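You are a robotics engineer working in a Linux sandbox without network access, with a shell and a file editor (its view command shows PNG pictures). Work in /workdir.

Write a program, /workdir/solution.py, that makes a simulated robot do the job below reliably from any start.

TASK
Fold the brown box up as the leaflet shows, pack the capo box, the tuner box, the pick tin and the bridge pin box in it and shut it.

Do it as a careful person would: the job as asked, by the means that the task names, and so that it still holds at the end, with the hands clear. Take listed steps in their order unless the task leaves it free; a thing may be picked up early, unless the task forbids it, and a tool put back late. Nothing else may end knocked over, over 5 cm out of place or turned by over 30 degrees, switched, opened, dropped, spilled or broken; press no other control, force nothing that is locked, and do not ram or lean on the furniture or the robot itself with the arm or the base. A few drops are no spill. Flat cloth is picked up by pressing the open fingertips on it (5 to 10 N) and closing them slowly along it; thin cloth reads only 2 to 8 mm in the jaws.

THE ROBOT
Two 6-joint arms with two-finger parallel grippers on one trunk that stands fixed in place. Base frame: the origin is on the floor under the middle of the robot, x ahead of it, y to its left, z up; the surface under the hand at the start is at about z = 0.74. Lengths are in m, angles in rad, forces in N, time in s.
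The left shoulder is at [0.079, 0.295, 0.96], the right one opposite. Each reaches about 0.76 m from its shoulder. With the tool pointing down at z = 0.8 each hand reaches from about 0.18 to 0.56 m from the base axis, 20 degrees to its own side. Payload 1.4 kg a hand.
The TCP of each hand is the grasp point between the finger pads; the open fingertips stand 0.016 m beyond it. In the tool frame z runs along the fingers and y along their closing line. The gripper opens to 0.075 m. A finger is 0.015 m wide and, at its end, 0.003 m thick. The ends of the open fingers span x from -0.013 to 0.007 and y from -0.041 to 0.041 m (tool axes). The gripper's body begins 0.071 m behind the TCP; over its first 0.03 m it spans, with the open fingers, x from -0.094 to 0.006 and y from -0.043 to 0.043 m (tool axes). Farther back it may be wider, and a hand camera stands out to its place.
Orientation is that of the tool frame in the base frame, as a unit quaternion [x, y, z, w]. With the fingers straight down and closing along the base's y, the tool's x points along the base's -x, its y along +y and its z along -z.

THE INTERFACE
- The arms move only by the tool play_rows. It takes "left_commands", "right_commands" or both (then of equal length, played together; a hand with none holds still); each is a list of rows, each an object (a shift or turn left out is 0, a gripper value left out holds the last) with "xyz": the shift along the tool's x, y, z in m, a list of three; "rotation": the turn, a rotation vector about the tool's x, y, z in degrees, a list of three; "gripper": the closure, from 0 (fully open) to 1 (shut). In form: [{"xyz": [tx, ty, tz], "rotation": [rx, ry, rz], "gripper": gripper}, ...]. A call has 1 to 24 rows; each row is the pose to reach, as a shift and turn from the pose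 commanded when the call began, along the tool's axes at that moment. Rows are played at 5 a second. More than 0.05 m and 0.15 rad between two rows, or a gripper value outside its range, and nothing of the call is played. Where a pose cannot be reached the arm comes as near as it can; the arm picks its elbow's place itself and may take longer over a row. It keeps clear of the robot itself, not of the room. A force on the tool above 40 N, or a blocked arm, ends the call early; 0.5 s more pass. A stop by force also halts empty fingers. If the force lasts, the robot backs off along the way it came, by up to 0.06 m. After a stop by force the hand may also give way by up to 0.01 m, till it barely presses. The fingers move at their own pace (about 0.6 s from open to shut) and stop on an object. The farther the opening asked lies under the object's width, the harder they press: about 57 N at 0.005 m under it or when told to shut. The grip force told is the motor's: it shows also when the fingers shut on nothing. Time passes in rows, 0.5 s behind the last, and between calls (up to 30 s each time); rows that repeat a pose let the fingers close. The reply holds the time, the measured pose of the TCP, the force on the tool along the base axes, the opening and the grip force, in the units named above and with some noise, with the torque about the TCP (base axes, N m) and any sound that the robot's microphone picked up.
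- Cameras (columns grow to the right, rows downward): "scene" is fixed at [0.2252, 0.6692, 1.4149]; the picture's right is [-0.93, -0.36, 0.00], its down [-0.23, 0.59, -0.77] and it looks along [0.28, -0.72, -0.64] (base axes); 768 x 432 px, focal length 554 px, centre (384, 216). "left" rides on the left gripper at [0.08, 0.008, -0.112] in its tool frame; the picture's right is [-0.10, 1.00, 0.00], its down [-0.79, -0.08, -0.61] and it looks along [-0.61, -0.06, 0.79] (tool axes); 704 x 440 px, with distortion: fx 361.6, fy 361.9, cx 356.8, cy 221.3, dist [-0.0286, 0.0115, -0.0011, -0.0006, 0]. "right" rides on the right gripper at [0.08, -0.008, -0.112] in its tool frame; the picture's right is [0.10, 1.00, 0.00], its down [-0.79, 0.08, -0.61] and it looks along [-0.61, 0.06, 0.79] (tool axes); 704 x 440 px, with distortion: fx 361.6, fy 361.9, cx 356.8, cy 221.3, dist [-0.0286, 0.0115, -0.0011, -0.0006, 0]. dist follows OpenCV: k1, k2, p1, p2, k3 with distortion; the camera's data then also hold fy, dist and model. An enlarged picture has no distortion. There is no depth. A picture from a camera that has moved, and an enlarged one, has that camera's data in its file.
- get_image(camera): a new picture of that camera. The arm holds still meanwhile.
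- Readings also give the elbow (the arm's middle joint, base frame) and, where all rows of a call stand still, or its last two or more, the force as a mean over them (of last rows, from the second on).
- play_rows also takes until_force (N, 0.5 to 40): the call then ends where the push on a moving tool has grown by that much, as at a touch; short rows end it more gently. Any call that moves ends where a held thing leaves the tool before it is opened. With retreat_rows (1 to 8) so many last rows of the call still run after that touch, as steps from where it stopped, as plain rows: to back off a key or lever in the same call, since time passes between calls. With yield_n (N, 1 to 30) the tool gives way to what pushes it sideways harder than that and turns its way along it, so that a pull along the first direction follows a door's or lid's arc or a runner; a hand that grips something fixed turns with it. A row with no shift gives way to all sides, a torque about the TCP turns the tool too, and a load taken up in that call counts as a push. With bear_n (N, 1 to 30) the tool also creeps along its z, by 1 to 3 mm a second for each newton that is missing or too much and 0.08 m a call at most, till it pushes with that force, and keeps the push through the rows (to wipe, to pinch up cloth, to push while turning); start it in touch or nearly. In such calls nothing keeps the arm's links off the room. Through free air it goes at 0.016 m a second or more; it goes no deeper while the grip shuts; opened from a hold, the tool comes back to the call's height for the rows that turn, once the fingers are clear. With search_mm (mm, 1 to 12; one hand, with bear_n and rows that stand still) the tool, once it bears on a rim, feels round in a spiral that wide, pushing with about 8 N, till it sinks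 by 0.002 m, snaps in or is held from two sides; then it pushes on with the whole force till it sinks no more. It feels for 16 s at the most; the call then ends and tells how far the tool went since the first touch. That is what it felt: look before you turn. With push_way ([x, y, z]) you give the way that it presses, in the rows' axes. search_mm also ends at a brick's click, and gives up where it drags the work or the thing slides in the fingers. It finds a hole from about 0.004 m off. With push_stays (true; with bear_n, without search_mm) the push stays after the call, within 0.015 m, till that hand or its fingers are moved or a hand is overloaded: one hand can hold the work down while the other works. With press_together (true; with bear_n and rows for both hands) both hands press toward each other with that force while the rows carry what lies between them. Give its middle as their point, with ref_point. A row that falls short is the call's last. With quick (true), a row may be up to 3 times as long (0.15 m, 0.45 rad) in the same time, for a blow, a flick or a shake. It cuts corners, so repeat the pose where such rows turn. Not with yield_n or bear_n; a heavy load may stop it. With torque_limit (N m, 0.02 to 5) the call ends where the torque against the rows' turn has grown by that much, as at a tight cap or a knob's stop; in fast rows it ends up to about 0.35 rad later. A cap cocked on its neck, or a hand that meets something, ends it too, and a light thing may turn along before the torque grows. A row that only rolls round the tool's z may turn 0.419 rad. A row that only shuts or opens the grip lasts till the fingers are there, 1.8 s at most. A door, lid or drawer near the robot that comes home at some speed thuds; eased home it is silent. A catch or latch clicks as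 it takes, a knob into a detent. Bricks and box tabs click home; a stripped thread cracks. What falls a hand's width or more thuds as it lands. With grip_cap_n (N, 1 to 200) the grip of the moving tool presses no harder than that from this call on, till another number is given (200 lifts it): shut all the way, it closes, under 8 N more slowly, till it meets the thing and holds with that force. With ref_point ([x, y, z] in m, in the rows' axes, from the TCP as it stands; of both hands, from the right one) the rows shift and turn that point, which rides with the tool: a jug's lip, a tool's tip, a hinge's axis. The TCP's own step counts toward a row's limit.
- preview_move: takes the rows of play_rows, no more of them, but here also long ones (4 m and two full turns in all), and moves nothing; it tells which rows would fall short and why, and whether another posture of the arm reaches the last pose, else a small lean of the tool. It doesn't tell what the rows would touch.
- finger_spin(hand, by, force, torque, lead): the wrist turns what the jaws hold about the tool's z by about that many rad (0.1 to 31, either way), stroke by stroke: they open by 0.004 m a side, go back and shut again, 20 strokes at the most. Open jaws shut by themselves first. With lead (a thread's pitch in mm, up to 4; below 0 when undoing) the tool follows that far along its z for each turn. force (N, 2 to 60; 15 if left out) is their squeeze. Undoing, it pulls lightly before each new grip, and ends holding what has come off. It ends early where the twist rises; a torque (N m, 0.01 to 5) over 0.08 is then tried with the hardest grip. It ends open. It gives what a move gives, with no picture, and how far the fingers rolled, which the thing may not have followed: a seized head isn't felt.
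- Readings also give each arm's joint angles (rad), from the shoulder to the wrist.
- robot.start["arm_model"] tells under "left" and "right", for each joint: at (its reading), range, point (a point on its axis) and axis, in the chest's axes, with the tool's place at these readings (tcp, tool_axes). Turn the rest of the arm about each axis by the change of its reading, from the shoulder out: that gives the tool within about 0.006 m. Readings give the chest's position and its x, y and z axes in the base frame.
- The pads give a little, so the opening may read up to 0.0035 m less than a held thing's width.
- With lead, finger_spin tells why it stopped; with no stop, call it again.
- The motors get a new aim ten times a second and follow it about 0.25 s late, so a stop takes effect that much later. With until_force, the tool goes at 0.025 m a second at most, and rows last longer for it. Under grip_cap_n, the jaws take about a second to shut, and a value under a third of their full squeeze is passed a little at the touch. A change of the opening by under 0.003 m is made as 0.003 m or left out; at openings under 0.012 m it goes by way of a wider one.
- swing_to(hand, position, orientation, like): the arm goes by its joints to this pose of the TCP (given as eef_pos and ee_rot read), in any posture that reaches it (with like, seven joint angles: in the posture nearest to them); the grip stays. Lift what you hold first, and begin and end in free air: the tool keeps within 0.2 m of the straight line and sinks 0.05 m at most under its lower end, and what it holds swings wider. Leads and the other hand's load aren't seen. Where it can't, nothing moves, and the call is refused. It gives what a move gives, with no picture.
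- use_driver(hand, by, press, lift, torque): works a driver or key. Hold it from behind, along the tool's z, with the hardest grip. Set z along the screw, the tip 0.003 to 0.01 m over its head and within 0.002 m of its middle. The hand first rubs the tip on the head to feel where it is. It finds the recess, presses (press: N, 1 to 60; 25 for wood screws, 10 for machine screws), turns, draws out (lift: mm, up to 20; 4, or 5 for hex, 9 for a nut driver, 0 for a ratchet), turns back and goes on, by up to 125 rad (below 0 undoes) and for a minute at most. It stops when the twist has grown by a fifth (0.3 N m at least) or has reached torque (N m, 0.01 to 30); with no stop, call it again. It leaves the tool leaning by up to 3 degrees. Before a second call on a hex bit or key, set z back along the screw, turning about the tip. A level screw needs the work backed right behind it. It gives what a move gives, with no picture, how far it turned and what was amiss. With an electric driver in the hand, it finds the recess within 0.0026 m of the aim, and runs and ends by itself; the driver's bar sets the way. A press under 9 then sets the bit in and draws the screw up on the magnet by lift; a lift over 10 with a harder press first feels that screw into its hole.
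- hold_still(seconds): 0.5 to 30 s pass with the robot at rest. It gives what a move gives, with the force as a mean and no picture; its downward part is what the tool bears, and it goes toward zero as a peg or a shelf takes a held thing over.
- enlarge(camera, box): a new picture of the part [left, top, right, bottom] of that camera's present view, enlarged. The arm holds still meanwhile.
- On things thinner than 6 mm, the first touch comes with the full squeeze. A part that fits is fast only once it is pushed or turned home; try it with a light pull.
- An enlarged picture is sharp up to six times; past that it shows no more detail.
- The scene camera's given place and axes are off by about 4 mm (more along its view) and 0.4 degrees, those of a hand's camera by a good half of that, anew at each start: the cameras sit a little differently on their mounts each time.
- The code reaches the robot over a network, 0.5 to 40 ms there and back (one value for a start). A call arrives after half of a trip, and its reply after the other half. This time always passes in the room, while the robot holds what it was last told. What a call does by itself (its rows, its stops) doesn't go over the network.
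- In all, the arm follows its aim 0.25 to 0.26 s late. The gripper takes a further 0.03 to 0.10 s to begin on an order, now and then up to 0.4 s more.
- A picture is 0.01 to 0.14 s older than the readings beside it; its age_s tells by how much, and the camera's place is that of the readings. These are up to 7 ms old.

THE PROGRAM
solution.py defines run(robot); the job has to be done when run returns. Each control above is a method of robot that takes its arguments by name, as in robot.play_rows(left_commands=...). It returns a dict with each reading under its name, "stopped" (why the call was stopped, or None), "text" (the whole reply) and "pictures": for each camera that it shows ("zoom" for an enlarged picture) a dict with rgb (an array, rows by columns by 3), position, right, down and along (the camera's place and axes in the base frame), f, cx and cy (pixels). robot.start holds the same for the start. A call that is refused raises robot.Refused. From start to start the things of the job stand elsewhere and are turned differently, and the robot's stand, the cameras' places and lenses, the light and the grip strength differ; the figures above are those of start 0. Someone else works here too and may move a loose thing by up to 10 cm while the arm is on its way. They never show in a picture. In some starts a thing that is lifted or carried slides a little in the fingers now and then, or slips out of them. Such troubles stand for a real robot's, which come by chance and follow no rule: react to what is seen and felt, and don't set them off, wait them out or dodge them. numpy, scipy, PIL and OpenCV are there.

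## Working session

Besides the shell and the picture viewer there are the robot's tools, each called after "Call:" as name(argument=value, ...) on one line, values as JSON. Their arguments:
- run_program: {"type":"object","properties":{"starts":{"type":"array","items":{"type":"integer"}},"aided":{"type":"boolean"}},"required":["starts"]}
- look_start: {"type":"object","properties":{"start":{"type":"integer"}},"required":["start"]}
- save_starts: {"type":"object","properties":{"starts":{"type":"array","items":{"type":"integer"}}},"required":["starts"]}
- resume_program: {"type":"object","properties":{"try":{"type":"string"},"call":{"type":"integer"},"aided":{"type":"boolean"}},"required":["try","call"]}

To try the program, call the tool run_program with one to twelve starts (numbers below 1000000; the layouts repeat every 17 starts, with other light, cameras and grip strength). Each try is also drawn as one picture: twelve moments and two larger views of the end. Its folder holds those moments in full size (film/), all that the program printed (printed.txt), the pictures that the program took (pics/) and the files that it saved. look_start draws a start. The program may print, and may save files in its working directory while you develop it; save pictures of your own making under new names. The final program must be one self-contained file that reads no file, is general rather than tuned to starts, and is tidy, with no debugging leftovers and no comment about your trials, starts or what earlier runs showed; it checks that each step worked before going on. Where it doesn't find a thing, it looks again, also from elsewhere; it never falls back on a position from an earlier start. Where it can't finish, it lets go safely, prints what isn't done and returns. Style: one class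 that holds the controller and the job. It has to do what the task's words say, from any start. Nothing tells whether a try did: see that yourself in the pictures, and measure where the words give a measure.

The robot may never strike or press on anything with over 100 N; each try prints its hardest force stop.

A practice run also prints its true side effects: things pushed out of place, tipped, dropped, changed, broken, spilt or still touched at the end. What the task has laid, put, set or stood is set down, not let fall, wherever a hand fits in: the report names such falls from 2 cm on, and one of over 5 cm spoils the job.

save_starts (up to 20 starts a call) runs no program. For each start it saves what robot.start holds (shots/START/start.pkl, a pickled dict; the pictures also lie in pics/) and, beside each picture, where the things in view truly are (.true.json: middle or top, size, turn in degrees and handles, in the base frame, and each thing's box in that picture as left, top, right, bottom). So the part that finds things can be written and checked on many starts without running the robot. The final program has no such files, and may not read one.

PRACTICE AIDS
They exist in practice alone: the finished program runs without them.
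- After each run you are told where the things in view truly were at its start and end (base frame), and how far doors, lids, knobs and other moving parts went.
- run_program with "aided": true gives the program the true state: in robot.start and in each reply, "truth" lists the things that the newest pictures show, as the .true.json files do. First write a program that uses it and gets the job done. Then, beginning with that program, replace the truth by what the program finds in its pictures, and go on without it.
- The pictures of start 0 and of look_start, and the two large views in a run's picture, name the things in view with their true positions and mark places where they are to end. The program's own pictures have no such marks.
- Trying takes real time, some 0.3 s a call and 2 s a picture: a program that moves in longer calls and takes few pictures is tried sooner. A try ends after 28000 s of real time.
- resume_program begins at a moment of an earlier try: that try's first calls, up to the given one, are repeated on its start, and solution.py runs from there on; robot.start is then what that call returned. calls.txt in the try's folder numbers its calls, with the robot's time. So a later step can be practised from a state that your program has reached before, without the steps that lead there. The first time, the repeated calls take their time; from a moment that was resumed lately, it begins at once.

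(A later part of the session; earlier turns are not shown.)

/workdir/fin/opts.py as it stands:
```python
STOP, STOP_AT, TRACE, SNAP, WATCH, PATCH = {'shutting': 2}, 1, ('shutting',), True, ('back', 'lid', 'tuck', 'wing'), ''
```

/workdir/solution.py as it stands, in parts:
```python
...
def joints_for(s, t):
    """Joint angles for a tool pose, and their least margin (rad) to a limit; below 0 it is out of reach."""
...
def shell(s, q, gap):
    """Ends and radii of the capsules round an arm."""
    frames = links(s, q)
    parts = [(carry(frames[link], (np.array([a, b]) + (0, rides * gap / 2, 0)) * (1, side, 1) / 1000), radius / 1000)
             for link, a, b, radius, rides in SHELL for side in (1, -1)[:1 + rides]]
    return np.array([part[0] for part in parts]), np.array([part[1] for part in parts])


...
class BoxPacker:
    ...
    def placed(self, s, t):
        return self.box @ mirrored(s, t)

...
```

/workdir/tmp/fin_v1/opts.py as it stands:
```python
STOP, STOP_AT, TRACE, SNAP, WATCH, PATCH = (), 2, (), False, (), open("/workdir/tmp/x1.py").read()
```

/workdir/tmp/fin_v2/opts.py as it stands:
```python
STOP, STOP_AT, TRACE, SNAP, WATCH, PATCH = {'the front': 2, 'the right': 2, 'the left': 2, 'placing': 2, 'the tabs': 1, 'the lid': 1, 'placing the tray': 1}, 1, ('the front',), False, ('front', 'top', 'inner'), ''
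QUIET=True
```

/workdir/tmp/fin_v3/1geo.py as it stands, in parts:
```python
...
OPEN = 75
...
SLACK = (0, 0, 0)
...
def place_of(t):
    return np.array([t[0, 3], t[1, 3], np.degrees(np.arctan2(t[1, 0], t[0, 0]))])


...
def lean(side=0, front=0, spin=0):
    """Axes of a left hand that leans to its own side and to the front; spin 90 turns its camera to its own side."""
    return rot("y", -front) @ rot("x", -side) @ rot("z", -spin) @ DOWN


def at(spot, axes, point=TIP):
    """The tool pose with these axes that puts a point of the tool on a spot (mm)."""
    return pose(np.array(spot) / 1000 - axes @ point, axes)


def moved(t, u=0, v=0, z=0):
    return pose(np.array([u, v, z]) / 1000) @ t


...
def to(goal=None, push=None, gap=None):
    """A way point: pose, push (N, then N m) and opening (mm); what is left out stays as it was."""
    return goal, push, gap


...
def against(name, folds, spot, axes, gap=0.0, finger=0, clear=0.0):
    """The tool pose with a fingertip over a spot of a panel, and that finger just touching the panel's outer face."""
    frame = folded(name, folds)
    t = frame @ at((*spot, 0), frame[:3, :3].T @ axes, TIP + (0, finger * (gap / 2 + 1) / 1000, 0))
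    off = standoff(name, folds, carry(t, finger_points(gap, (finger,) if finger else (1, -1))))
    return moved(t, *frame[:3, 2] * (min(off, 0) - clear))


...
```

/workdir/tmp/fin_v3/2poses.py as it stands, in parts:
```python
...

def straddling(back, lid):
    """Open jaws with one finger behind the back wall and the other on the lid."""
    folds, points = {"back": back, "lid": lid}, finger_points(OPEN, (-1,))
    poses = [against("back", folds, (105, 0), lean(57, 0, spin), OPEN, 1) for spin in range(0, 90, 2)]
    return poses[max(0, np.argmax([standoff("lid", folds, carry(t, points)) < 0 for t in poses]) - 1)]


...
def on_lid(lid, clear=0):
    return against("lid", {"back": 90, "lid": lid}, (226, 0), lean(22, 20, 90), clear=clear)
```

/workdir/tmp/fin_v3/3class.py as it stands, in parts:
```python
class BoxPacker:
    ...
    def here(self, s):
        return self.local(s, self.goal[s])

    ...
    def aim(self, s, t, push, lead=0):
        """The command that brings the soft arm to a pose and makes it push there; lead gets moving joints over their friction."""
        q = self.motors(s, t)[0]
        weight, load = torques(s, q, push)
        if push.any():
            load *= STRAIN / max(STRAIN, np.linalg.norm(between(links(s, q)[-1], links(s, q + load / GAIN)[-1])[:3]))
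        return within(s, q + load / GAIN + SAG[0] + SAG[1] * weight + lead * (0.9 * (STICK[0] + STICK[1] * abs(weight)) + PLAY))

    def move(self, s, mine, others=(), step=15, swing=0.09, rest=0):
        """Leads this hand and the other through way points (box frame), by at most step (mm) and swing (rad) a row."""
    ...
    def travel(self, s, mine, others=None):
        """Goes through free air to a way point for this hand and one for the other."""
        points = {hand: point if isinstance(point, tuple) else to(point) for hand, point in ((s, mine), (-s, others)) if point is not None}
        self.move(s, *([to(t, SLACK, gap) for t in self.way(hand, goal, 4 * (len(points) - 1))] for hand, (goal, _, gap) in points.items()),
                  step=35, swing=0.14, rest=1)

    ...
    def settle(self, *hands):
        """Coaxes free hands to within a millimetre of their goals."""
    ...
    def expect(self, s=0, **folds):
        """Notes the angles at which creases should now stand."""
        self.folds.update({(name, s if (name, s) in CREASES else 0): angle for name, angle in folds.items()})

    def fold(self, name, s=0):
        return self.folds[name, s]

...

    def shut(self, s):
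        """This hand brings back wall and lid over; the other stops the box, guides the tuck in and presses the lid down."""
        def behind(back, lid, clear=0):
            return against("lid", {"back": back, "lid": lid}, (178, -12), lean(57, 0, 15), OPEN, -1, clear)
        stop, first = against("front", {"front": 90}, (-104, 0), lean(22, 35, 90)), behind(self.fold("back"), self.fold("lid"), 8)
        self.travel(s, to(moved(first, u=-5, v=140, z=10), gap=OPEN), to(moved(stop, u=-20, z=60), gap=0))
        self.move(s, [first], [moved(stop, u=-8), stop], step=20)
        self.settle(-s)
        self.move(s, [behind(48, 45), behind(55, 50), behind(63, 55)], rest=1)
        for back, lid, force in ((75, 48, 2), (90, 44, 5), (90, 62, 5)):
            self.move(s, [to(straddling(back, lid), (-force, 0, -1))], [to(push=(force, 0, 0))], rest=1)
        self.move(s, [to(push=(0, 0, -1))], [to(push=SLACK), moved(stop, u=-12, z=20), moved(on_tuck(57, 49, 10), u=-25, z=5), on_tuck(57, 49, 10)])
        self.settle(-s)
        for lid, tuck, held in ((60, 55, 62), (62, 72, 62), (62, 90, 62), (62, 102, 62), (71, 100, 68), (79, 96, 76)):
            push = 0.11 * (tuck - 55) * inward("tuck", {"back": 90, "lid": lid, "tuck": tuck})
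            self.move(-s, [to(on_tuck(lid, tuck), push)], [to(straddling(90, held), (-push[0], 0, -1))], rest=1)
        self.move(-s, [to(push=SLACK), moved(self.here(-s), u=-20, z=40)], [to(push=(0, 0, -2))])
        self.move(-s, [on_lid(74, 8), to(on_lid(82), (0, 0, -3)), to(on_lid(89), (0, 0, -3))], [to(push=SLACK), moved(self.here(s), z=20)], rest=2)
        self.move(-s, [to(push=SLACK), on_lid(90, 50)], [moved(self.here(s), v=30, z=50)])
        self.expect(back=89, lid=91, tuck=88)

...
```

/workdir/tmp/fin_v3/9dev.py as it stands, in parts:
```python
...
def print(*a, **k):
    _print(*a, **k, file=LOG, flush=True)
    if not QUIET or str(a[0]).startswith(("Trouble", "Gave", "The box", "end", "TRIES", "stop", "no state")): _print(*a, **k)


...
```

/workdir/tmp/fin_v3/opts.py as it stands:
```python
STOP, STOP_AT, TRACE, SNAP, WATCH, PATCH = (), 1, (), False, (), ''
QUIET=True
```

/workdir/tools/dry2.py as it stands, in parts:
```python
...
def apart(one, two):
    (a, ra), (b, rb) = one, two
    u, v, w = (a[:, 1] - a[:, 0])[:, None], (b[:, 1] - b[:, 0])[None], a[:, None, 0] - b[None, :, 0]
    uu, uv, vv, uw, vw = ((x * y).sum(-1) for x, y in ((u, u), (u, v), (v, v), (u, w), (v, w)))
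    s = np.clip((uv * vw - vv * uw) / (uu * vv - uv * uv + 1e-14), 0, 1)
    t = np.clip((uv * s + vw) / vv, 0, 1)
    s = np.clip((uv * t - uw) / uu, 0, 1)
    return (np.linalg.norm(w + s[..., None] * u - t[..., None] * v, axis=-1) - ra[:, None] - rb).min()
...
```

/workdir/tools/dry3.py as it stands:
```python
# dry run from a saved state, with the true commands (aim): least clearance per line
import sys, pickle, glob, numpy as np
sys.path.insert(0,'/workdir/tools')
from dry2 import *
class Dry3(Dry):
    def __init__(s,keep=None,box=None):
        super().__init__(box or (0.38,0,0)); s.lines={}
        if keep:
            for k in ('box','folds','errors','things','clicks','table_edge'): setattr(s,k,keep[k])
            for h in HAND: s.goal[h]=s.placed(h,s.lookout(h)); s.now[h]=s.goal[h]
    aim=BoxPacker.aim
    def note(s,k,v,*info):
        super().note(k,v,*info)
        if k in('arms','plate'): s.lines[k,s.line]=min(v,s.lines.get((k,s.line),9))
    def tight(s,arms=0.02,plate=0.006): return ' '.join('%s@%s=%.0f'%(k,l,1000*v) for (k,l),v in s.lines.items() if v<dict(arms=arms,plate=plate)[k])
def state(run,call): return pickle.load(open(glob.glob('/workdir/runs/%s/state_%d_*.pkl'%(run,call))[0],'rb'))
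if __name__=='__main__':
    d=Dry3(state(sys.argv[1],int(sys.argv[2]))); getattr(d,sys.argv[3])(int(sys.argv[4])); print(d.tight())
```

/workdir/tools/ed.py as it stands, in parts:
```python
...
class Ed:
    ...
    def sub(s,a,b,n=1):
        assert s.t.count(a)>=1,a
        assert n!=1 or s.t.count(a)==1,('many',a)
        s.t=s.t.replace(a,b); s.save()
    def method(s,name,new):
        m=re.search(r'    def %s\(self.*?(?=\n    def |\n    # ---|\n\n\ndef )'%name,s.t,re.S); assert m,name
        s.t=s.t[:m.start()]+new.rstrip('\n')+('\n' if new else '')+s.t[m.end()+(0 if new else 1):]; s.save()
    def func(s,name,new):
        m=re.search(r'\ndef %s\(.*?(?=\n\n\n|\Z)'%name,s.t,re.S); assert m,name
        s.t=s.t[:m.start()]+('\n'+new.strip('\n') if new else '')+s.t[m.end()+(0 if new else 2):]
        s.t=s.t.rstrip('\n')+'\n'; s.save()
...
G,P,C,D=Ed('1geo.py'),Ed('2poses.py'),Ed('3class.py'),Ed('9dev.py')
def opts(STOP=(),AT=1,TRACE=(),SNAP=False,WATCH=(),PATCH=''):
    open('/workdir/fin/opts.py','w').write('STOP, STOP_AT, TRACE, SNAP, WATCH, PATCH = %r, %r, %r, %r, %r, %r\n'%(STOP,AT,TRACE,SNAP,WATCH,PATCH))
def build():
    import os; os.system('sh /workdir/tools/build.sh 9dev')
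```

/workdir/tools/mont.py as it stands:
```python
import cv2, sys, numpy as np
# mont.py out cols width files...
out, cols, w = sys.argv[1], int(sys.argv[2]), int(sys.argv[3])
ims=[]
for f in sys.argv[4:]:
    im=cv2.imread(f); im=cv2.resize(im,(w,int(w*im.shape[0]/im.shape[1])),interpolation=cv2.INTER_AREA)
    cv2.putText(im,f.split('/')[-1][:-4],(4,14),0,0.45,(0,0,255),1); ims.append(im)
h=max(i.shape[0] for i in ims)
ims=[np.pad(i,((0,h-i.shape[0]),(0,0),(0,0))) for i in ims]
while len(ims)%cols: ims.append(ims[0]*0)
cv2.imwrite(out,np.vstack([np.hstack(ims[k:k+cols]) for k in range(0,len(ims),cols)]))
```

```bash
cd /workdir; python3 - <<'E'
import sys; sys.path.insert(0,'/workdir/tools')
from ed import *
P.sub('''def straddling(back, lid):''','''def behind_lid(back, lid, clear=0):
    """The upper finger behind the lid; the farther back that leans, the nearer its edge, to spare the arm's reach."""
    v, front, gap = (np.interp(back, (38, 63), ends) for ends in ((45, -12), (15, 0), (20, OPEN)))
    return to(against("lid", {"back": back, "lid": lid}, (178, v), lean(57, front, 15), gap, -1, clear), gap=gap)


def straddling(back, lid):''')
P.func('on_tuck','''
def before_tuck(u, z=76, overhang=20):
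    """The shut fingers as an overhanging wall for the edge of the tuck, when the lid is two thirds down."""
    return at((u, 0, z), lean(30, -overhang, 90))


def on_tuck(lid, tuck):
    return against("tuck", {"back": 90, "lid": lid, "tuck": tuck}, (264, 0), lean(22, 20, 90))
''')
C.method('shut','''    def shut(self, s):
        """This hand brings back wall and lid over; the other stops the box, guides the tuck in and presses the lid down."""
        stop, (first, _, gap) = against("front", {"front": 90}, (-104, 0), lean(22, 35, 90)), behind_lid(self.fold("back"), self.fold("lid"), 8)
        self.travel(s, to(moved(first, u=-5, v=140 - 1000 * first[1, 3], z=10), gap=gap), to(moved(stop, u=-20, z=60), gap=0))
        self.move(s, [first], [moved(stop, u=-8), stop], step=20)
        self.settle(-s)
        self.move(s, [behind_lid(48, 45), behind_lid(55, 50), behind_lid(63, 55)], rest=1)
        for back, lid, force in ((75, 48, 2), (90, 44, 5), (90, 64, 5)):
            self.move(s, [to(straddling(back, lid), (-force, 0, -1))], [to(push=(force, 0, 0))], rest=1)
        self.move(s, [to(push=(0, 0, -1))], [to(push=SLACK), moved(stop, u=-27, z=15), before_tuck(-102)], swing=0.14)
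        self.settle(-s)
        for goal, force, lid in ((before_tuck(-80), 1, 64), (before_tuck(-68, 76, 15), 2.5, 64), (before_tuck(-59, 76, 5), 4, 64),
                                 (on_tuck(66, 102), 5, 65), (on_tuck(72, 100), 5, 70), (on_tuck(79, 96), 4.5, 77)):
            self.move(-s, [to(goal, (force, 0, 0))], [to(straddling(90, lid), (-force, 0, -1))], swing=0.14, rest=1)
        self.move(-s, [to(push=SLACK), moved(self.here(-s), u=-20, z=40)], [to(push=(0, 0, -2))])
        self.move(-s, [on_lid(74, 8), to(on_lid(82), (0, 0, -3)), to(on_lid(89), (0, 0, -3))], [to(push=SLACK), moved(self.here(s), z=20)], rest=2)
        self.move(-s, [to(push=SLACK), on_lid(90, 50)], [moved(self.here(s), v=30, z=50)])
        self.expect(back=89, lid=91, tuck=88)
''')
opts({'shutting':2},1,('shutting',),True,('back','lid','tuck'))
build()
E
python3 - <<'E'
import sys; sys.path.insert(0,'/workdir/tools')
from dry3 import *
np.set_printoptions(suppress=True,precision=2)
for run,c in (('118_start45',393),('118_start46',379),('118_start49',388),('118_start38',418),('118_start46',407),('118_start46',436)):
  for s in (1,-1):
    d=Dry3(state(run,c)); d.shut(s); print(run,s,place_of(d.box),d.tight(),'|',d.w['reach'],d.w['hit'][:2])
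E
```

```text
118_start45 1 [ 0.4  -0.02  1.33] arms@shut:1234=14 arms@shut:1238=-16 arms@shut:1239=16 arms@shut:1241=20 | (np.float64(0.1363441464984111), 'shut:1229', 1, array([0.26, 1.13, 1.03, 0.37, 0.69, 0.16])) (np.float64(0.02446620219568667), 'shut:1228')
118_start45 -1 [ 0.4  -0.02  1.33] arms@shut:1238=2 | (np.float64(0.043327676113114055), 'shut:1228', -1, array([-0.03,  1.21,  0.81,  0.94,  0.51, -0.31])) (np.float64(0.047491786178203876), 'shut:1228')
118_start46 1 [ 0.39 -0.03 -0.28] arms@shut:1234=12 arms@shut:1238=-16 arms@shut:1239=14 arms@shut:1241=16 | (np.float64(0.19538526503031312), 'shut:1229', 1, array([0.3 , 1.04, 1.14, 0.32, 0.71, 0.14])) (np.float64(0.021065367930950724), 'shut:1228')
118_start46 -1 [ 0.39 -0.03 -0.28] arms@shut:1238=2 | (np.float64(0.18391665202491608), 'shut:1228', -1, array([-0.04,  1.02,  1.12,  0.78,  0.55, -0.29])) (np.float64(0.05130288039172475), 'shut:1228')
118_start49 1 [ 0.4  -0.03  0.43] arms@shut:1238=-4 | (np.float64(0.19720603122471564), 'shut:1229', 1, array([0.26, 1.06, 1.14, 0.34, 0.72, 0.2 ])) (np.float64(0.04033345969138482), 'shut:1228')
118_start49 -1 [ 0.4  -0.03  0.43] arms@shut:1238=-8 | (np.float64(0.16144057283469598), 'shut:1228', -1, array([ 0.  ,  1.05,  1.07,  0.75,  0.56, -0.26])) (np.float64(0.034945058689832234), 'shut:1228')
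118_start38 1 [ 0.39  0.04 -4.69] arms@shut:1238=3 | (np.float64(-0.021749603065989165), 'shut:1228', 1, array([-0.01,  1.44,  0.59,  1.18,  0.56, -0.36])) (np.float64(0.035733338308539905), 'shut:1228')
118_start38 -1 [ 0.39  0.04 -4.69] arms@shut:1234=19 arms@shut:1238=-15 arms@shut:1239=19 | (np.float64(0.20020163164998023), 'shut:1229', -1, array([0.25, 1.11, 1.15, 0.21, 0.69, 0.27])) (np.float64(0.02514793504477064), 'shut:1228')
118_start46 1 [ 0.39 -0.03 -0.27] arms@shut:1234=12 arms@shut:1238=-16 arms@shut:1239=14 arms@shut:1241=16 | (np.float64(0.24319879946345851), 'shut:1231', 1, array([0.33, 1.  , 1.22, 0.34, 0.68, 0.2 ])) (np.float64(0.04902342115978335), 'shut:1228')
118_start46 -1 [ 0.39 -0.03 -0.27] arms@shut:1238=2 | (np.float64(0.2683429243911317), 'shut:1231', -1, array([0.15, 0.98, 1.26, 0.53, 0.6 , 0.02])) (np.float64(0.06911260416242293), 'shut:1228')
118_start46 1 [ 0.37 -0.03 -0.36] arms@shut:1234=14 arms@shut:1238=-16 arms@shut:1239=15 arms@shut:1241=16 | (np.float64(0.3421646360229455), 'shut:1231', 1, array([0.35, 0.93, 1.37, 0.25, 0.69, 0.23])) (np.float64(0.04947367343079127), 'shut:1228')
118_start46 -1 [ 0.37 -0.03 -0.36] plate@shut:1229=4 plate@shut:1234=5 arms@shut:1238=3 | (np.float64(0.3764009028917653), 'shut:1231', -1, array([0.15, 0.9 , 1.42, 0.44, 0.6 , 0.02])) (np.float64(0.06853491882027009), 'shut:1228')
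```

```bash
cd /workdir; sed -n '1228,1242p' solution.py | cut -c1-140; cat > /tmp/t.py <<'E'
import sys; sys.path.insert(0,'/workdir/tools')
from dry3 import *
np.set_printoptions(suppress=True,precision=2)
def pairs(one,two):
    best=(9,)
    for i in range(len(one[0])):
        for j in range(len(two[0])):
            best=min(best,(round(apart((one[0][i:i+1],one[1][i:i+1]),(two[0][j:j+1],two[1][j:j+1])),3),i,j))
    return best
d=Dry3(state('118_start46',379))
for s in (1,-1):
  for lid in (64,77):
    a=d.placed(s,straddling(90,lid)); A=shell(s,joints_for(s,a)[0],75)
    for name,f in [('%d %d %d'%(side,front,spin),lambda u,z:at((u,0,z),lean(side,front,spin))) for side,front,spin in ((30,-20,90),(30,-15,90),(30,-5,90),(22,20,90),(22,35,90),(30,35,90),(45,-20,90),(45,-15,90),(45,-5,90),(45,20,90),(22,12,0),(22,18,20),(22,25,45))]:
        b=d.placed(-s,f(*((-68,76) if lid==64 else (-59,48)))); q,m=joints_for(-s,b)
        print(s,lid,name,pairs(A,shell(-s,q,0)),'%.2f'%m)
E
python3 /tmp/t.py
```

```text
        self.travel(s, to(moved(first, u=-5, v=140 - 1000 * first[1, 3], z=10), gap=gap), to(moved(stop, u=-20, z=60), gap=0))
        self.move(s, [first], [moved(stop, u=-8), stop], step=20)
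        self.settle(-s)
        self.move(s, [behind_lid(48, 45), behind_lid(55, 50), behind_lid(63, 55)], rest=1)
        for back, lid, force in ((75, 48, 2), (90, 44, 5), (90, 64, 5)):
            self.move(s, [to(straddling(back, lid), (-force, 0, -1))], [to(push=(force, 0, 0))], rest=1)
        self.move(s, [to(push=(0, 0, -1))], [to(push=SLACK), moved(stop, u=-27, z=15), before_tuck(-102)], swing=0.14)
        self.settle(-s)
        for goal, force, lid in ((before_tuck(-80), 1, 64), (before_tuck(-68, 76, 15), 2.5, 64), (before_tuck(-59, 76, 5), 4, 64),
                                 (on_tuck(66, 102), 5, 65), (on_tuck(72, 100), 5, 70), (on_tuck(79, 96), 4.5, 77)):
            self.move(-s, [to(goal, (force, 0, 0))], [to(straddling(90, lid), (-force, 0, -1))], swing=0.14, rest=1)
        self.move(-s, [to(push=SLACK), moved(self.here(-s), u=-20, z=40)], [to(push=(0, 0, -2))])
        self.move(-s, [on_lid(74, 8), to(on_lid(82), (0, 0, -3)), to(on_lid(89), (0, 0, -3))], [to(push=SLACK), moved(self.here(s), z=20)], 
        self.move(-s, [to(push=SLACK), on_lid(90, 50)], [moved(self.here(s), v=30, z=50)])
        self.expect(back=89, lid=91, tuck=88)
1 64 30 -20 90 (np.float64(0.04), 5, 3) 0.79
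1 64 30 -15 90 (np.float64(0.04), 5, 3) 0.79
1 64 30 -5 90 (np.float64(0.04), 5, 3) 0.79
1 64 22 20 90 (np.float64(0.04), 5, 3) 0.79
1 64 22 35 90 (np.float64(0.04), 5, 3) 0.79
1 64 30 35 90 (np.float64(0.04), 5, 3) 0.79
1 64 45 -20 90 (np.float64(0.04), 5, 3) 0.79
1 64 45 -15 90 (np.float64(0.04), 5, 3) 0.79
1 64 45 -5 90 (np.float64(0.04), 5, 3) 0.79
1 64 45 20 90 (np.float64(0.04), 5, 3) 0.79
1 64 22 12 0 (np.float64(0.04), 5, 3) 0.79
1 64 22 18 20 (np.float64(0.04), 5, 3) 0.79
1 64 22 25 45 (np.float64(0.04), 5, 3) 0.79
1 77 30 -20 90 (np.float64(0.019), 5, 3) 0.78
1 77 30 -15 90 (np.float64(0.019), 5, 3) 0.78
1 77 30 -5 90 (np.float64(0.019), 5, 3) 0.78
1 77 22 20 90 (np.float64(0.019), 5, 3) 0.78
1 77 22 35 90 (np.float64(0.019), 5, 3) 0.78
1 77 30 35 90 (np.float64(0.019), 5, 3) 0.78
1 77 45 -20 90 (np.float64(0.019), 5, 3) 0.78
1 77 45 -15 90 (np.float64(0.019), 5, 3) 0.78
1 77 45 -5 90 (np.float64(0.019), 5, 3) 0.78
1 77 45 20 90 (np.float64(0.019), 5, 3) 0.78
1 77 22 12 0 (np.float64(0.019), 5, 3) 0.78
1 77 22 18 20 (np.float64(0.019), 5, 3) 0.78
1 77 22 25 45 (np.float64(0.019), 5, 3) 0.78
-1 64 30 -20 90 (np.float64(0.04), 4, 2) 0.93
-1 64 30 -15 90 (np.float64(0.04), 4, 2) 0.93
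-1 64 30 -5 90 (np.float64(0.04), 4, 2) 0.93
-1 64 22 20 90 (np.float64(0.04), 4, 2) 0.93
-1 64 22 35 90 (np.float64(0.04), 4, 2) 0.93
-1 64 30 35 90 (np.float64(0.04), 4, 2) 0.93
-1 64 45 -20 90 (np.float64(0.04), 4, 2) 0.93
-1 64 45 -15 90 (np.float64(0.04), 4, 2) 0.93
-1 64 45 -5 90 (np.float64(0.04), 4, 2) 0.93
-1 64 45 20 90 (np.float64(0.04), 4, 2) 0.93
-1 64 22 12 0 (np.float64(0.04), 4, 2) 0.93
-1 64 22 18 20 (np.float64(0.04), 4, 2) 0.93
-1 64 22 25 45 (np.float64(0.04), 4, 2) 0.93
-1 77 30 -20 90 (np.float64(0.019), 4, 2) 0.93
-1 77 30 -15 90 (np.float64(0.019), 4, 2) 0.93
-1 77 30 -5 90 (np.float64(0.019), 4, 2) 0.93
-1 77 22 20 90 (np.float64(0.019), 4, 2) 0.93
-1 77 22 35 90 (np.float64(0.019), 4, 2) 0.93
-1 77 30 35 90 (np.float64(0.019), 4, 2) 0.93
-1 77 45 -20 90 (np.float64(0.019), 4, 2) 0.93
-1 77 45 -15 90 (np.float64(0.019), 4, 2) 0.93
-1 77 45 -5 90 (np.float64(0.019), 4, 2) 0.93
-1 77 45 20 90 (np.float64(0.019), 4, 2) 0.93
-1 77 22 12 0 (np.float64(0.019), 4, 2) 0.93
-1 77 22 18 20 (np.float64(0.019), 4, 2) 0.93
-1 77 22 25 45 (np.float64(0.019), 4, 2) 0.93
```

```bash
cd /workdir; cat > /tmp/t.py <<'E'
import sys; sys.path.insert(0,'/workdir/tools')
from dry3 import *
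np.set_printoptions(suppress=True,precision=2)
def pairs(one,two):
    best=(9,)
    for i in range(len(one[0])):
        for j in range(len(two[0])):
            best=min(best,(int(1000*apart((one[0][i:i+1],one[1][i:i+1]),(two[0][j:j+1],two[1][j:j+1]))),i,j))
    return best
d=Dry3(state('118_start46',379))
for side,front,spin,v in ((30,-20,90,0),(30,-15,90,0),(30,-5,90,0),(22,20,90,0),(22,35,90,0),(30,35,90,0),(45,-20,90,0),(45,-15,90,0),(45,-5,90,0),(45,20,90,0),(30,-20,90,25),(45,-20,90,25),(22,12,0,0),(22,18,20,0),(22,25,45,0),(30,0,45,0),(30,0,45,20),(30,5,20,20)):
  out=[]
  for s in (1,-1):
    for lid in (64,77):
        a=d.placed(s,straddling(90,lid)); A=shell(s,joints_for(s,a)[0],75)
        b=d.placed(-s,at((-68,v,76) if lid==64 else (-59,v,48),lean(side,front,spin))); q,m=joints_for(-s,b)
        out+=[pairs(A,shell(-s,q,0)),'%.2f'%m]
  print(side,front,spin,v,*out)
for lid in (44,64,77): print(lid,straddling(90,lid)[:3].round(2).tolist())
E
python3 /tmp/t.py
```

```text
30 -20 90 0 (9,) 0.61 (-8, 5, 11) 0.60 (9,) 0.45 (-7, 4, 11) 0.45
30 -15 90 0 (9,) 0.69 (-4, 5, 11) 0.69 (9,) 0.53 (0, 4, 6) 0.53
30 -5 90 0 (9,) 0.86 (9,) 0.86 (9,) 0.68 (9,) 0.68
22 20 90 0 (9,) 0.80 (9,) 0.79 (9,) 0.91 (9,) 0.92
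22 35 90 0 (9,) 0.61 (9,) 0.61 (9,) 0.85 (9,) 0.84
30 35 90 0 (9,) 0.50 (9,) 0.50 (9,) 0.72 (9,) 0.71
45 -20 90 0 (9,) 0.71 (0, 5, 5) 0.71 (9,) 0.71 (0, 4, 4) 0.69
45 -15 90 0 (9,) 0.75 (9,) 0.75 (9,) 0.78 (9,) 0.77
45 -5 90 0 (9,) 0.85 (9,) 0.85 (9,) 0.91 (9,) 0.90
45 20 90 0 (9,) 0.51 (9,) 0.51 (9,) 0.68 (9,) 0.68
30 -20 90 25 (9,) 0.66 (-2, 5, 5) 0.65 (9,) 0.52 (-2, 4, 4) 0.51
45 -20 90 25 (9,) 0.70 (9,) 0.70 (9,) 0.72 (9,) 0.72
22 12 0 0 (9,) 0.95 (-7, 3, 4) 0.95 (9,) 0.80 (-7, 2, 5) 0.80
22 18 20 0 (9,) 0.89 (1, 5, 4) 0.88 (9,) 0.85 (1, 4, 5) 0.85
22 25 45 0 (9,) 0.79 (9,) 0.78 (9,) 0.93 (9,) 0.93
30 0 45 0 (7, 5, 3) 0.85 (-15, 5, 5) 0.85 (7, 4, 2) 0.69 (-15, 4, 4) 0.68
30 0 45 20 (9,) 0.90 (-7, 3, 5) 0.90 (9,) 0.74 (-7, 2, 4) 0.74
30 5 20 20 (9,) 0.95 (-5, 3, 4) 0.95 (9,) 0.83 (-5, 2, 5) 0.82
44 [[-0.85, 0.53, 0.0, 0.06], [0.29, 0.46, -0.84, -0.01], [-0.44, -0.71, -0.54, 0.07]]
64 [[-0.67, 0.74, 0.0, 0.05], [0.4, 0.36, -0.84, -0.0], [-0.62, -0.56, -0.54, 0.07]]
77 [[-0.47, 0.88, 0.0, 0.04], [0.48, 0.26, -0.84, 0.0], [-0.74, -0.39, -0.54, 0.06]]
```

```bash
cd /workdir; cat > /tmp/t.py <<'E'
import sys; sys.path.insert(0,'/workdir/tools')
from dry3 import *
np.set_printoptions(suppress=True,precision=2)
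def pairs(one,two):
    best=(999,)
    for i in range(len(one[0])):
        for j in range(len(two[0])):
            best=min(best,(int(1000*apart((one[0][i:i+1],one[1][i:i+1]),(two[0][j:j+1],two[1][j:j+1]))),i,j))
    return best
d=Dry3(state('118_start46',379))
def cl(t,lid,F):
  out=[]
  for s in (1,-1):
        a=d.aim(s,d.placed(s,straddling(90,lid)),np.array([-F,0,-1,0,0,0.])); A=shell(s,joints_for(s,a)[0],75)
        b=d.aim(-s,d.placed(-s,t),np.array([F,0,0,0,0,0.])); q,m=joints_for(-s,b)
        out+=[pairs(A,shell(-s,q,0)),'%.2f'%m]
  return out
for side,v in ((30,0),(42,0),(42,15),(50,10)):
  for u,front,F in ((-102,-20,0),(-80,-20,1),(-68,-15,2.5),(-59,-5,4),(-59,10,4)):
    print(side,v,u,front,*cl(at((u,v,76),lean(side,front,90)),64,F))
for side,front in ((22,35),(22,20),(35,25),(42,20)):
  for lid,tuck,held,F in ((66,102,65,5),(79,96,77,4.5)):
    print(side,front,lid,*cl(against("tuck", {"back": 90, "lid": lid, "tuck": tuck}, (264, 0), lean(side, front, 90)),held,F))
E
python3 /tmp/t.py
```

```text
30 0 -102 -20 (18, 5, 11) 0.72 (48, 4, 6) 0.57
30 0 -80 -20 (4, 5, 6) 0.63 (26, 4, 6) 0.48
30 0 -68 -15 (-5, 5, 6) 0.65 (17, 4, 2) 0.50
30 0 -59 -5 (-17, 5, 3) 0.78 (1, 4, 2) 0.61
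30 0 -59 10 (-7, 5, 3) 0.90 (12, 0, 0) 0.84
42 0 -102 -20 (27, 5, 11) 0.75 (57, 4, 6) 0.78
42 0 -80 -20 (16, 5, 6) 0.75 (36, 4, 6) 0.68
42 0 -68 -15 (1, 5, 3) 0.81 (21, 4, 2) 0.70
42 0 -59 -5 (-12, 1, 1) 0.92 (6, 0, 0) 0.80
42 0 -59 10 (-7, 1, 1) 0.76 (11, 0, 0) 0.91
42 15 -102 -20 (35, 5, 11) 0.74 (66, 4, 6) 0.80
42 15 -80 -20 (24, 5, 3) 0.74 (44, 4, 2) 0.71
42 15 -68 -15 (10, 5, 3) 0.80 (28, 4, 2) 0.73
42 15 -59 -5 (-10, 1, 1) 0.91 (7, 0, 0) 0.84
42 15 -59 10 (-8, 1, 1) 0.73 (11, 0, 0) 0.87
50 10 -102 -20 (48, 5, 11) 0.63 (72, 4, 6) 0.71
50 10 -80 -20 (28, 3, 6) 0.63 (47, 4, 2) 0.70
50 10 -68 -15 (11, 1, 3) 0.68 (31, 0, 2) 0.77
50 10 -59 -5 (-10, 1, 1) 0.78 (7, 0, 0) 0.89
50 10 -59 10 (-8, 1, 1) 0.66 (10, 0, 0) 0.78
22 35 66 (-9, 1, 1) 0.68 (11, 0, 0) 0.90
22 35 79 (-5, 1, 1) 0.63 (9, 0, 0) 0.86
22 20 66 (-15, 5, 3) 0.88 (1, 0, 0) 0.84
22 20 79 (-15, 1, 1) 0.82 (1, 0, 0) 0.89
35 25 66 (-13, 1, 0) 0.63 (3, 0, 0) 0.82
35 25 79 (-15, 1, 1) 0.59 (1, 0, 0) 0.77
42 20 66 (-14, 1, 0) 0.63 (0, 0, 0) 0.79
42 20 79 (-13, 1, 3) 0.58 (-2, 0, 0) 0.74
```

```bash
cd /workdir; python3 - <<'E'
import sys; sys.path.insert(0,'/workdir/tools')
from ed import *
P.func('before_tuck','''
def before_tuck(u):
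    """The shut fingers as a wall for the tuck's edge, with the lid two thirds down; it overhangs while the tuck is flat."""
    side, front = (np.interp(u, (-80, -68, -59), angles) for angles in ((42, 40, 32), (-20, -12, 10)))
    return at((u, 8, 76), lean(side, front, 90))
''')
P.sub('(264, 0), lean(22, 20, 90))','(264, 4), lean(22, 35, 90))')
C.sub('(before_tuck(-68, 76, 15), 2.5, 64), (before_tuck(-59, 76, 5), 4, 64)','(before_tuck(-68), 2.5, 64), (before_tuck(-59), 4, 64)')
opts({'shutting':2},1,('shutting',),True,('back','lid','tuck'))
build()
E
```

```text
(no output)
```

Call:
resume_program(try="118_start46", call=379, aided=true)

```text
start 46: the program ran to its end; ended at 673 s after 47 calls; force stops 0; side effects: none; picture: runs/120_start46/film.png
truly, at the start (base frame, m): brown box middle [0.356, -0.105, 0.741], turned -104.0 degrees; capo box middle [0.281, 0.127, 0.749], turned 48.0 degrees; brown box inside top [0.357, -0.106, 0.743], turned -104.0 degrees; tuner box middle [0.546, -0.325, 0.749], turned -154.0 degrees; pick tin middle [0.37, 0.141, 0.748], turned 20.0 degrees; bridge pin box middle [0.361, -0.372, 0.748], turned -145.0 degrees; brown box left front ear middle [0.292, 0.024, 0.741], turned to -0.0 degrees (shut 90.0, open 0.0); brown box wall top middle [0.242, -0.076, 0.741], turned to -0.0 degrees (shut 90.0, open 0.0); brown box left side middle [0.383, 0.0, 0.741], turned to 0.0 degrees (shut 90.0, open 0.0); brown box front wall middle [0.267, -0.082, 0.741], turned to -0.0 degrees (shut 90.0, open 0.0); brown box inner wall middle [0.217, -0.07, 0.741], turned to 0.0 degrees (shut 90.0, open 0.0); brown box right side middle [0.328, -0.211, 0.741], turned to 0.0 degrees (shut 90.0, open 0.0);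 brown box right front ear middle [0.237, -0.187, 0.741], turned to -0.0 degrees (shut 90.0, open 0.0); brown box right back ear middle [0.417, -0.234, 0.741], turned to 0.0 degrees (shut 90.0, open 0.0); brown box left back ear middle [0.471, -0.023, 0.741], turned to 0.0 degrees (shut 90.0, open 0.0); brown box back wall middle [0.445, -0.128, 0.741], turned to -0.0 degrees (shut 90.0, open 0.0)
truly, at the end (base frame, m): brown box middle [0.416, -0.043, 0.741], turned -96.0 degrees; capo box middle [0.389, -0.003, 0.752], turned -96.0 degrees; brown box inside top [0.418, -0.043, 0.743], turned -96.0 degrees; tuner box middle [0.435, -0.081, 0.752], turned -95.0 degrees; pick tin middle [0.442, 0.001, 0.751], turned -97.0 degrees; bridge pin box middle [0.383, -0.087, 0.751], turned -96.0 degrees; brown box right lid wing middle [0.479, -0.132, 0.839], turned to 90.0 degrees (shut 90.0, open 0.0); brown box left lid wing middle [0.496, 0.032, 0.839], turned to 88.3 degrees (shut 90.0, open 0.0); brown box lid flap middle [0.48, -0.049, 0.911], turned to 50.4 degrees (shut 90.0, open 0.0); brown box right side middle [0.407, -0.129, 0.764], turned to 89.8 degrees (shut 90.0, open 0.0); brown box left front ear middle [0.356, 0.022, 0.764], turned to 89.6 degrees (shut 90.0, open 0.0); brown box left side middle [0.425, 0.043, 0.764], turned to 90.5 degrees (shut 90.0, open 0.0); brown box right front ear middle [0.344, -0.093, 0.764], turned to 89.6 degrees (shut 90.0, open 0.0); brown box wall top middle [0.35, -0.036, 0.787], turned to 84.0 degrees (shut 90.0, open 0.0); brown box lid middle [0.505, -0.052, 0.839], turned to 49.4 degrees (shut 90.0, open 0.0); brown box right back ear middle [0.476, -0.11, 0.764], turned to 86.6 degrees (shut 90.0, open 0.0)
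truly, parts that move: brown box left front ear turns from 90 (shut) to 0 (open) degrees: -0 at the start, -0 to 90 on the way, 89.6 at the end; brown box wall top turns from 90 (shut) to 0 (open) degrees: -0 at the start, -0 to 84.5 on the way, 84 at the end; brown box left side turns from 90 (shut) to 0 (open) degrees: 0 at the start, 0 to 90.6 on the way, 90.5 at the end; brown box front wall turns from 90 (shut) to 0 (open) degrees: -0 at the start, -0 to 90.6 on the way, 89.4 at the end; brown box inner wall turns from 90 (shut) to 0 (open) degrees: 0 at the start, 0 to 95.1 on the way, 95.1 at the end; brown box right side turns from 90 (shut) to 0 (open) degrees: 0 at the start, 0 to 89.9 on the way, 89.8 at the end; brown box right front ear turns from 90 (shut) to 0 (open) degrees: -0 at the start, -0 to 90 on the way, 89.6 at the end; brown box right back ear turns from 90 (shut) to 0 (open) degrees: 0 at the start, 0 to 89.3 on the way, 86.6 at the end
 [-73.   3.  35.] err [ 1.  3. -1.] gap 0.0
  shut:1234 c395 t=647 box 400 -49 z741 yaw -6 tilt 0 lid=49 back=91 tuck=49
         l tip [ 57. -17.  65.] err [1. 1. 1.] gap 75.0 | r tip [-72.   2.  36.] err [ 1.  2. -0.] gap 0.0
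  shut:1234 c397 t=649 box 400 -49 z741 yaw -6 tilt 0 lid=58 back=91 tuck=49
         l tip [ 48. -13.  60.] err [2. 1. 1.] gap 75.0 | r tip [-72.   2.  36.] err [ 1.  2. -0.] gap 0.0
  shut:1235 c399 t=652 box 398 -49 z741 yaw -5 tilt 0 lid=63 tuck=53 back=86
         l tip [ 50. -12.  60.] err [4. 2. 1.] gap 75.0 | r tip [-97.   7.  74.] err [ 5. -1. -2.] gap 0.0
  shut:1239 c406 t=657 box 398 -49 z741 yaw -5 tilt 0 tuck=66 lid=64 back=85
         l tip [ 51. -12.  59.] err [5. 2. 0.] gap 75.0 | r tip [-82.   5.  77.] err [-2. -3.  1.] gap 0.0
  shut:1239 c408 t=658 box 398 -49 z741 yaw -5 tilt 0 tuck=75 lid=64 back=84
         l tip [ 51. -13.  61.] err [5. 1. 2.] gap 75.0 | r tip [-75.   6.  73.] err [-7. -2. -3.] gap 0.0
  shut:1239 c410 t=660 box 398 -49 z741 yaw -5 tilt 0 tuck=81 lid=64 back=82
         l tip [ 51. -15.  63.] err [ 5. -1.  4.] gap 75.0 | r tip [-62.  10.  71.] err [-3.  2. -5.] gap 0.0
  shut:1239 c412 t=662 box 394 -46 z741 yaw -7 tilt 0 tuck=80 lid=62 back=83
         l tip [ 47. -17.  67.] err [ 1. -3.  9.] gap 75.0 | r tip [-57.   8.  75.] err [-1.  4.  0.] gap 0.0
  shut:1239 c414 t=663 box 394 -46 z741 yaw -7 tilt 0 tuck=88 lid=65 back=82
         l tip [ 43. -17.  68.] err [ 0. -5. 11.] gap 75.0 | r tip [-54.   8.  66.] err [4. 4. 4.] gap 0.0
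  shut:1239 c416 t=664 box 394 -46 z741 yaw -7 tilt 0 tuck=92 lid=70 back=84
         l tip [ 39. -15.  65.] err [-1. -5. 13.] gap 75.0 | r tip [-57.   7.  50.] err [4. 3. 3.] gap 0.0
  shut:1240 c418 t=666 box 393 -46 z741 yaw -7 tilt 0 tuck=32 lid=72 back=84
         l tip [ 45. -12.  62.] err [ 6. -2. 10.] gap 75.0 | r tip [-84.   4.  84.] err [-3. -0. -3.] gap 0.0
  shut:1241 c420 t=668 box 407 -45 z741 yaw -6 tilt 0 tuck=82 lid=73 back=84
         l tip [ 44. -11.  74.] err [ 4. -1.  1.] gap 75.0 | r tip [-59.   6.  50.] err [-16.   6.  -2.] gap 0.0
  shut:1242 c422 t=670 box 416 -43 z741 yaw -6 tilt 0 tuck=51 lid=61
         l tip [ 39.  17. 119.] err [-1. -4. -4.] gap 75.0 | r tip [-46.  -6.  99.] err [-3. -6. -2.] gap 0.0
  look[423] t=673 box 412 -34 -5 off -4 9 1 top=107(84) back=51 lid=48 tuck=108(50) Lwing=95(88) Rwing=89
stop before shutting the lid
end c426 t=673 box 416 -43 z741 yaw -6 tilt 0 tuck=50 lid=49
TRIES {'shutting the lid': 2} troubles ()
```

```bash
cd /workdir; head -20 runs/120_start46/log.txt | cut -c1-200; python3 tools/mont.py /tmp/m.png 3 520 $(ls runs/120_start46/pics/*zoom*.png | sed -n '5,13p')
```

```text
state 119_start46/state_379_631.10.pkl
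  look[379] t=634 box 394 -31 -0 off -5 10 2 top=106(84)
== shutting the lid +1
  travel:761 c383 t=637 box 399 -41 z741 yaw -2 tilt 0 lid=45
         l tip [146. 128.  87.] err [-2.  0. -3.] gap 22.0 | r tip [-96.  -0.  94.] err [-2. -0. -2.] gap 0.0
  shut:1230 c384 t=639 box 399 -41 z741 yaw -2 tilt 0 lid=45 tuck=50
         l tip [150.  48.  82.] err [-2. -1.  2.] gap 22.0 | r tip [-79.   5.  32.] err [-5.  5. -4.] gap 0.0
  shut:1232 c391 t=645 box 401 -50 z741 yaw -7 tilt 0 lid=54 back=66
         l tip [88.  8. 74.] err [12. -1.  4.] gap 75.0 | r tip [-74.   1.  36.] err [ 0.  1. -0.] gap 0.0
  shut:1234 c393 t=646 box 401 -50 z741 yaw -7 tilt 0 lid=51 back=77
         l tip [ 74. -19.  69.] err [1. 0. 6.] gap 75.0 | r tip [-73.   3.  35.] err [ 1.  3. -1.] gap 0.0
  shut:1234 c395 t=647 box 400 -49 z741 yaw -6 tilt 0 lid=49 back=91 tuck=49
         l tip [ 57. -17.  65.] err [1. 1. 1.] gap 75.0 | r tip [-72.   2.  36.] err [ 1.  2. -0.] gap 0.0
  shut:1234 c397 t=649 box 400 -49 z741 yaw -6 tilt 0 lid=58 back=91 tuck=49
         l tip [ 48. -13.  60.] err [2. 1. 1.] gap 75.0 | r tip [-72.   2.  36.] err [ 1.  2. -0.] gap 0.0
  shut:1235 c399 t=652 box 398 -49 z741 yaw -5 tilt 0 lid=63 tuck=53 back=86
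         l tip [ 50. -12.  60.] err [4. 2. 1.] gap 75.0 | r tip [-97.   7.  74.] err [ 5. -1. -2.] gap 0.0
  shut:1239 c406 t=657 box 398 -49 z741 yaw -5 tilt 0 tuck=66 lid=64 back=85
         l tip [ 51. -12.  59.] err [5. 2. 0.] gap 75.0 | r tip [-82.   5.  77.] err [-2. -3.  1.] gap 0.0
  shut:1239 c408 t=658 box 398 -49 z741 yaw -5 tilt 0 tuck=75 lid=64 back=84
```

View /tmp/m.png

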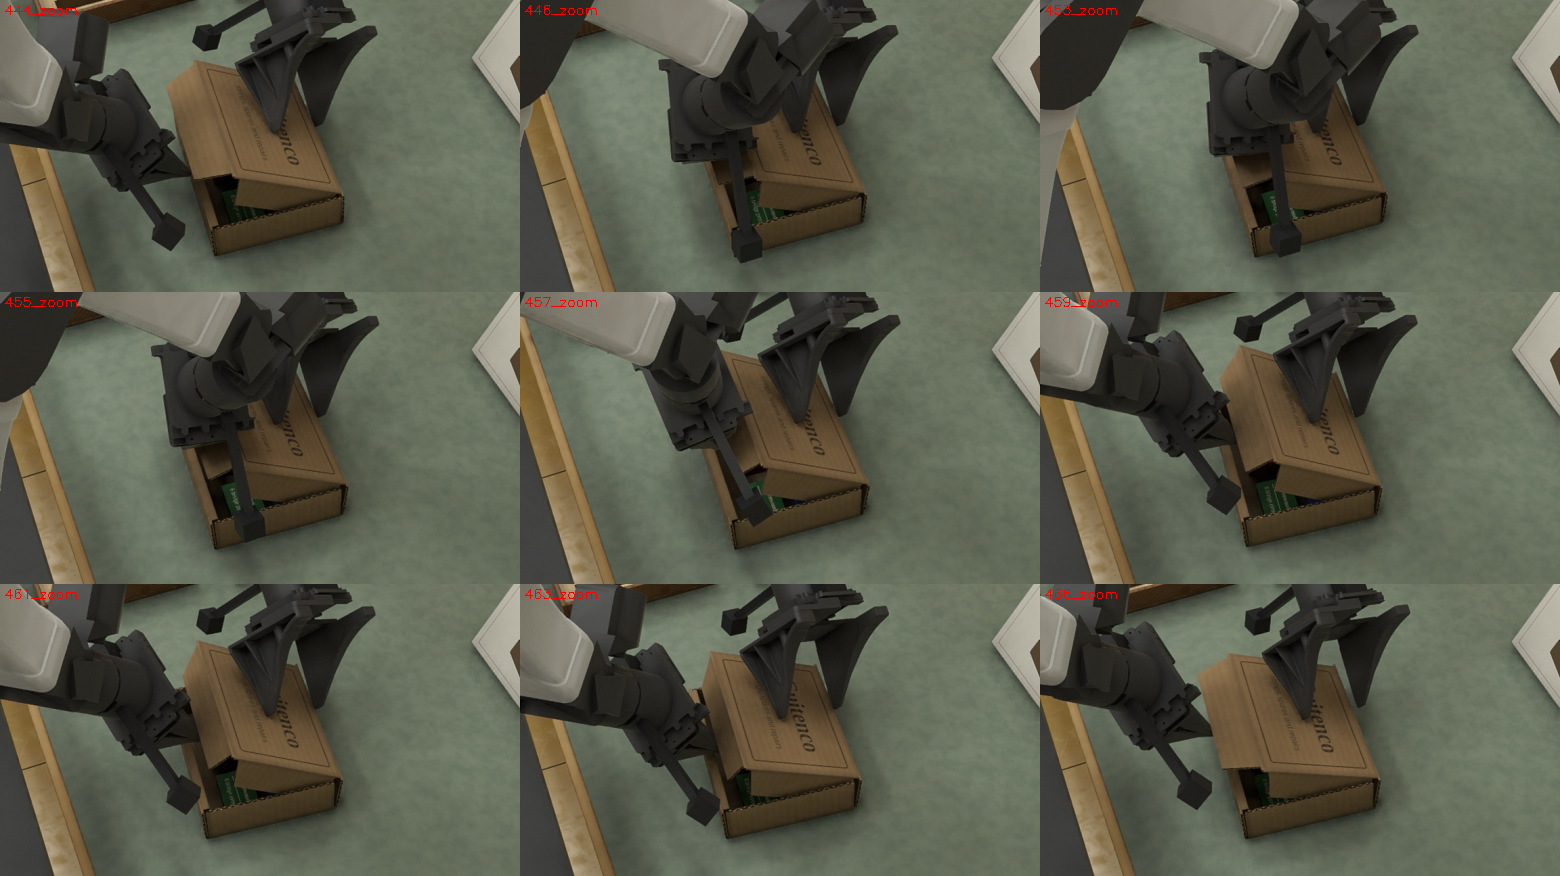

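```bash
cd /workdir; python3 - <<'E'
import sys; sys.path.insert(0,'/workdir/tools')
from ed import *
P.func('behind_lid','''
def behind_lid(back, lid, clear=0):
    """The upper finger behind the lid; the farther back that leans, the more the pose spares the arm's reach."""
    front, gap = (np.interp(back, (38, 63), ends) for ends in ((15, 0), (20, OPEN)))
    return to(against("lid", {"back": back, "lid": lid}, (178, 24), lean(57, front, 15), gap, -1, clear), gap=gap)
''')
P.sub('against("back", folds, (105, 0), lean(57, 0, spin)','against("back", folds, (105, 32), lean(57, 0, spin)')
P.sub('at((u, 8, 76)','at((u, -22, 76)')
P.sub('(264, 4), lean(22, 35, 90))','(264, -26), lean(22, 35, 90))')
C.sub('{"front": 90}, (-104, 0), lean(22, 35, 90))','{"front": 90}, (-104, -28), lean(22, 35, 90))')
C.sub('''        for goal, force, lid in ((before_tuck(-80), 1, 64), (before_tuck(-68), 2.5, 64), (before_tuck(-59), 4, 64),
                                 (on_tuck(66, 102), 5, 65), (on_tuck(72, 100), 5, 70), (on_tuck(79, 96), 4.5, 77)):
            self.move(-s, [to(goal, (force, 0, 0))], [to(straddling(90, lid), (-force, 0, -1))], swing=0.14, rest=1)
        self.move(-s, [to(push=SLACK), moved(self.here(-s), u=-20, z=40)], [to(push=(0, 0, -2))])
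''','''        for goal, force, lid, down in ((before_tuck(-80), 2, 64, 2), (before_tuck(-68), 3.5, 64, 3), (before_tuck(-59), 4.5, 64, 4),
                                       (on_tuck(66, 102), 5, 66, 5), (on_tuck(72, 100), 5, 72, 5.5), (on_tuck(79, 96), 4.5, 79, 6)):
            self.move(-s, [to(goal, (force, 0, -0.2 * force))], [to(straddling(90, lid), (-force, 0, -down))], swing=0.14, rest=1)
        self.move(-s, [to(push=SLACK), moved(self.here(-s), u=-20, z=40)], [to(push=(-2, 0, -6))])
''')
C.sub('self.move(s, [to(push=(0, 0, -1))], [to(push=SLACK), moved(stop','self.move(s, [to(push=(-1, 0, -2))], [to(push=SLACK), moved(stop')
opts({'shutting':2},1,('shutting',),False,('back','lid','tuck'))
build()
open('/workdir/fin/opts.py','a').write('QUIET=True\n')
E
cat > tools/show.sh <<'E'
#!/bin/sh
# show.sh RUNDIR: compact trace
awk '/^ +l tip/{sub(/^ +/,""); gsub(/\. /," "); gsub(/\.\]/,"]"); gsub(/ +/," "); gsub(/ gap [0-9.]+/,""); print p " || " $0; p=""; next} /^  [a-z_]+:[0-9]+ /{sub(/ c[0-9]+ t=[0-9]+/,""); sub(/ z741/,""); sub(/ tilt 0/,""); p=$0; next} {print}' /workdir/runs/$1/log.txt | cut -c1-200
E
chmod +x tools/show.sh
python3 - <<'E'
import sys; sys.path.insert(0,'/workdir/tools')
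from dry3 import *
np.set_printoptions(suppress=True,precision=2)
for run,c in (('118_start45',393),('118_start38',418),('118_start46',407)):
  for s in (1,-1):
    d=Dry3(state(run,c)); d.shut(s); print(run,s,place_of(d.box),d.tight(),'|',d.w['reach'][:2],d.w['hit'][:2])
E
```

```text
118_start45 1 [ 0.4  -0.02  1.33] arms@shut:1239=-10 arms@shut:1240=10 | (np.float64(0.06121955116002803), 'shut:1230') (np.float64(0.015877983662181194), 'shut:1229')
118_start45 -1 [ 0.4  -0.02  1.33] arms@shut:1239=5 | (np.float64(-0.011252974536477556), 'shut:1229') (np.float64(0.04770778050720986), 'shut:1229')
118_start38 1 [ 0.39  0.04 -4.69] arms@shut:1239=5 | (np.float64(-0.02174960306598972), 'shut:1230') (np.float64(0.036274550557146054), 'shut:1229')
118_start38 -1 [ 0.39  0.04 -4.69] arms@shut:1239=-6 arms@shut:1240=12 | (np.float64(0.11308482801295622), 'shut:1230') (np.float64(0.023196380055852492), 'shut:1229')
118_start46 1 [ 0.39 -0.03 -0.27] arms@shut:1239=-12 arms@shut:1240=7 | (np.float64(0.2445622128728117), 'shut:1232') (np.float64(0.04902342115978335), 'shut:1229')
118_start46 -1 [ 0.39 -0.03 -0.27] arms@shut:1239=8 | (np.float64(0.2683673865161157), 'shut:1232') (np.float64(0.06911260416242293), 'shut:1229')
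```

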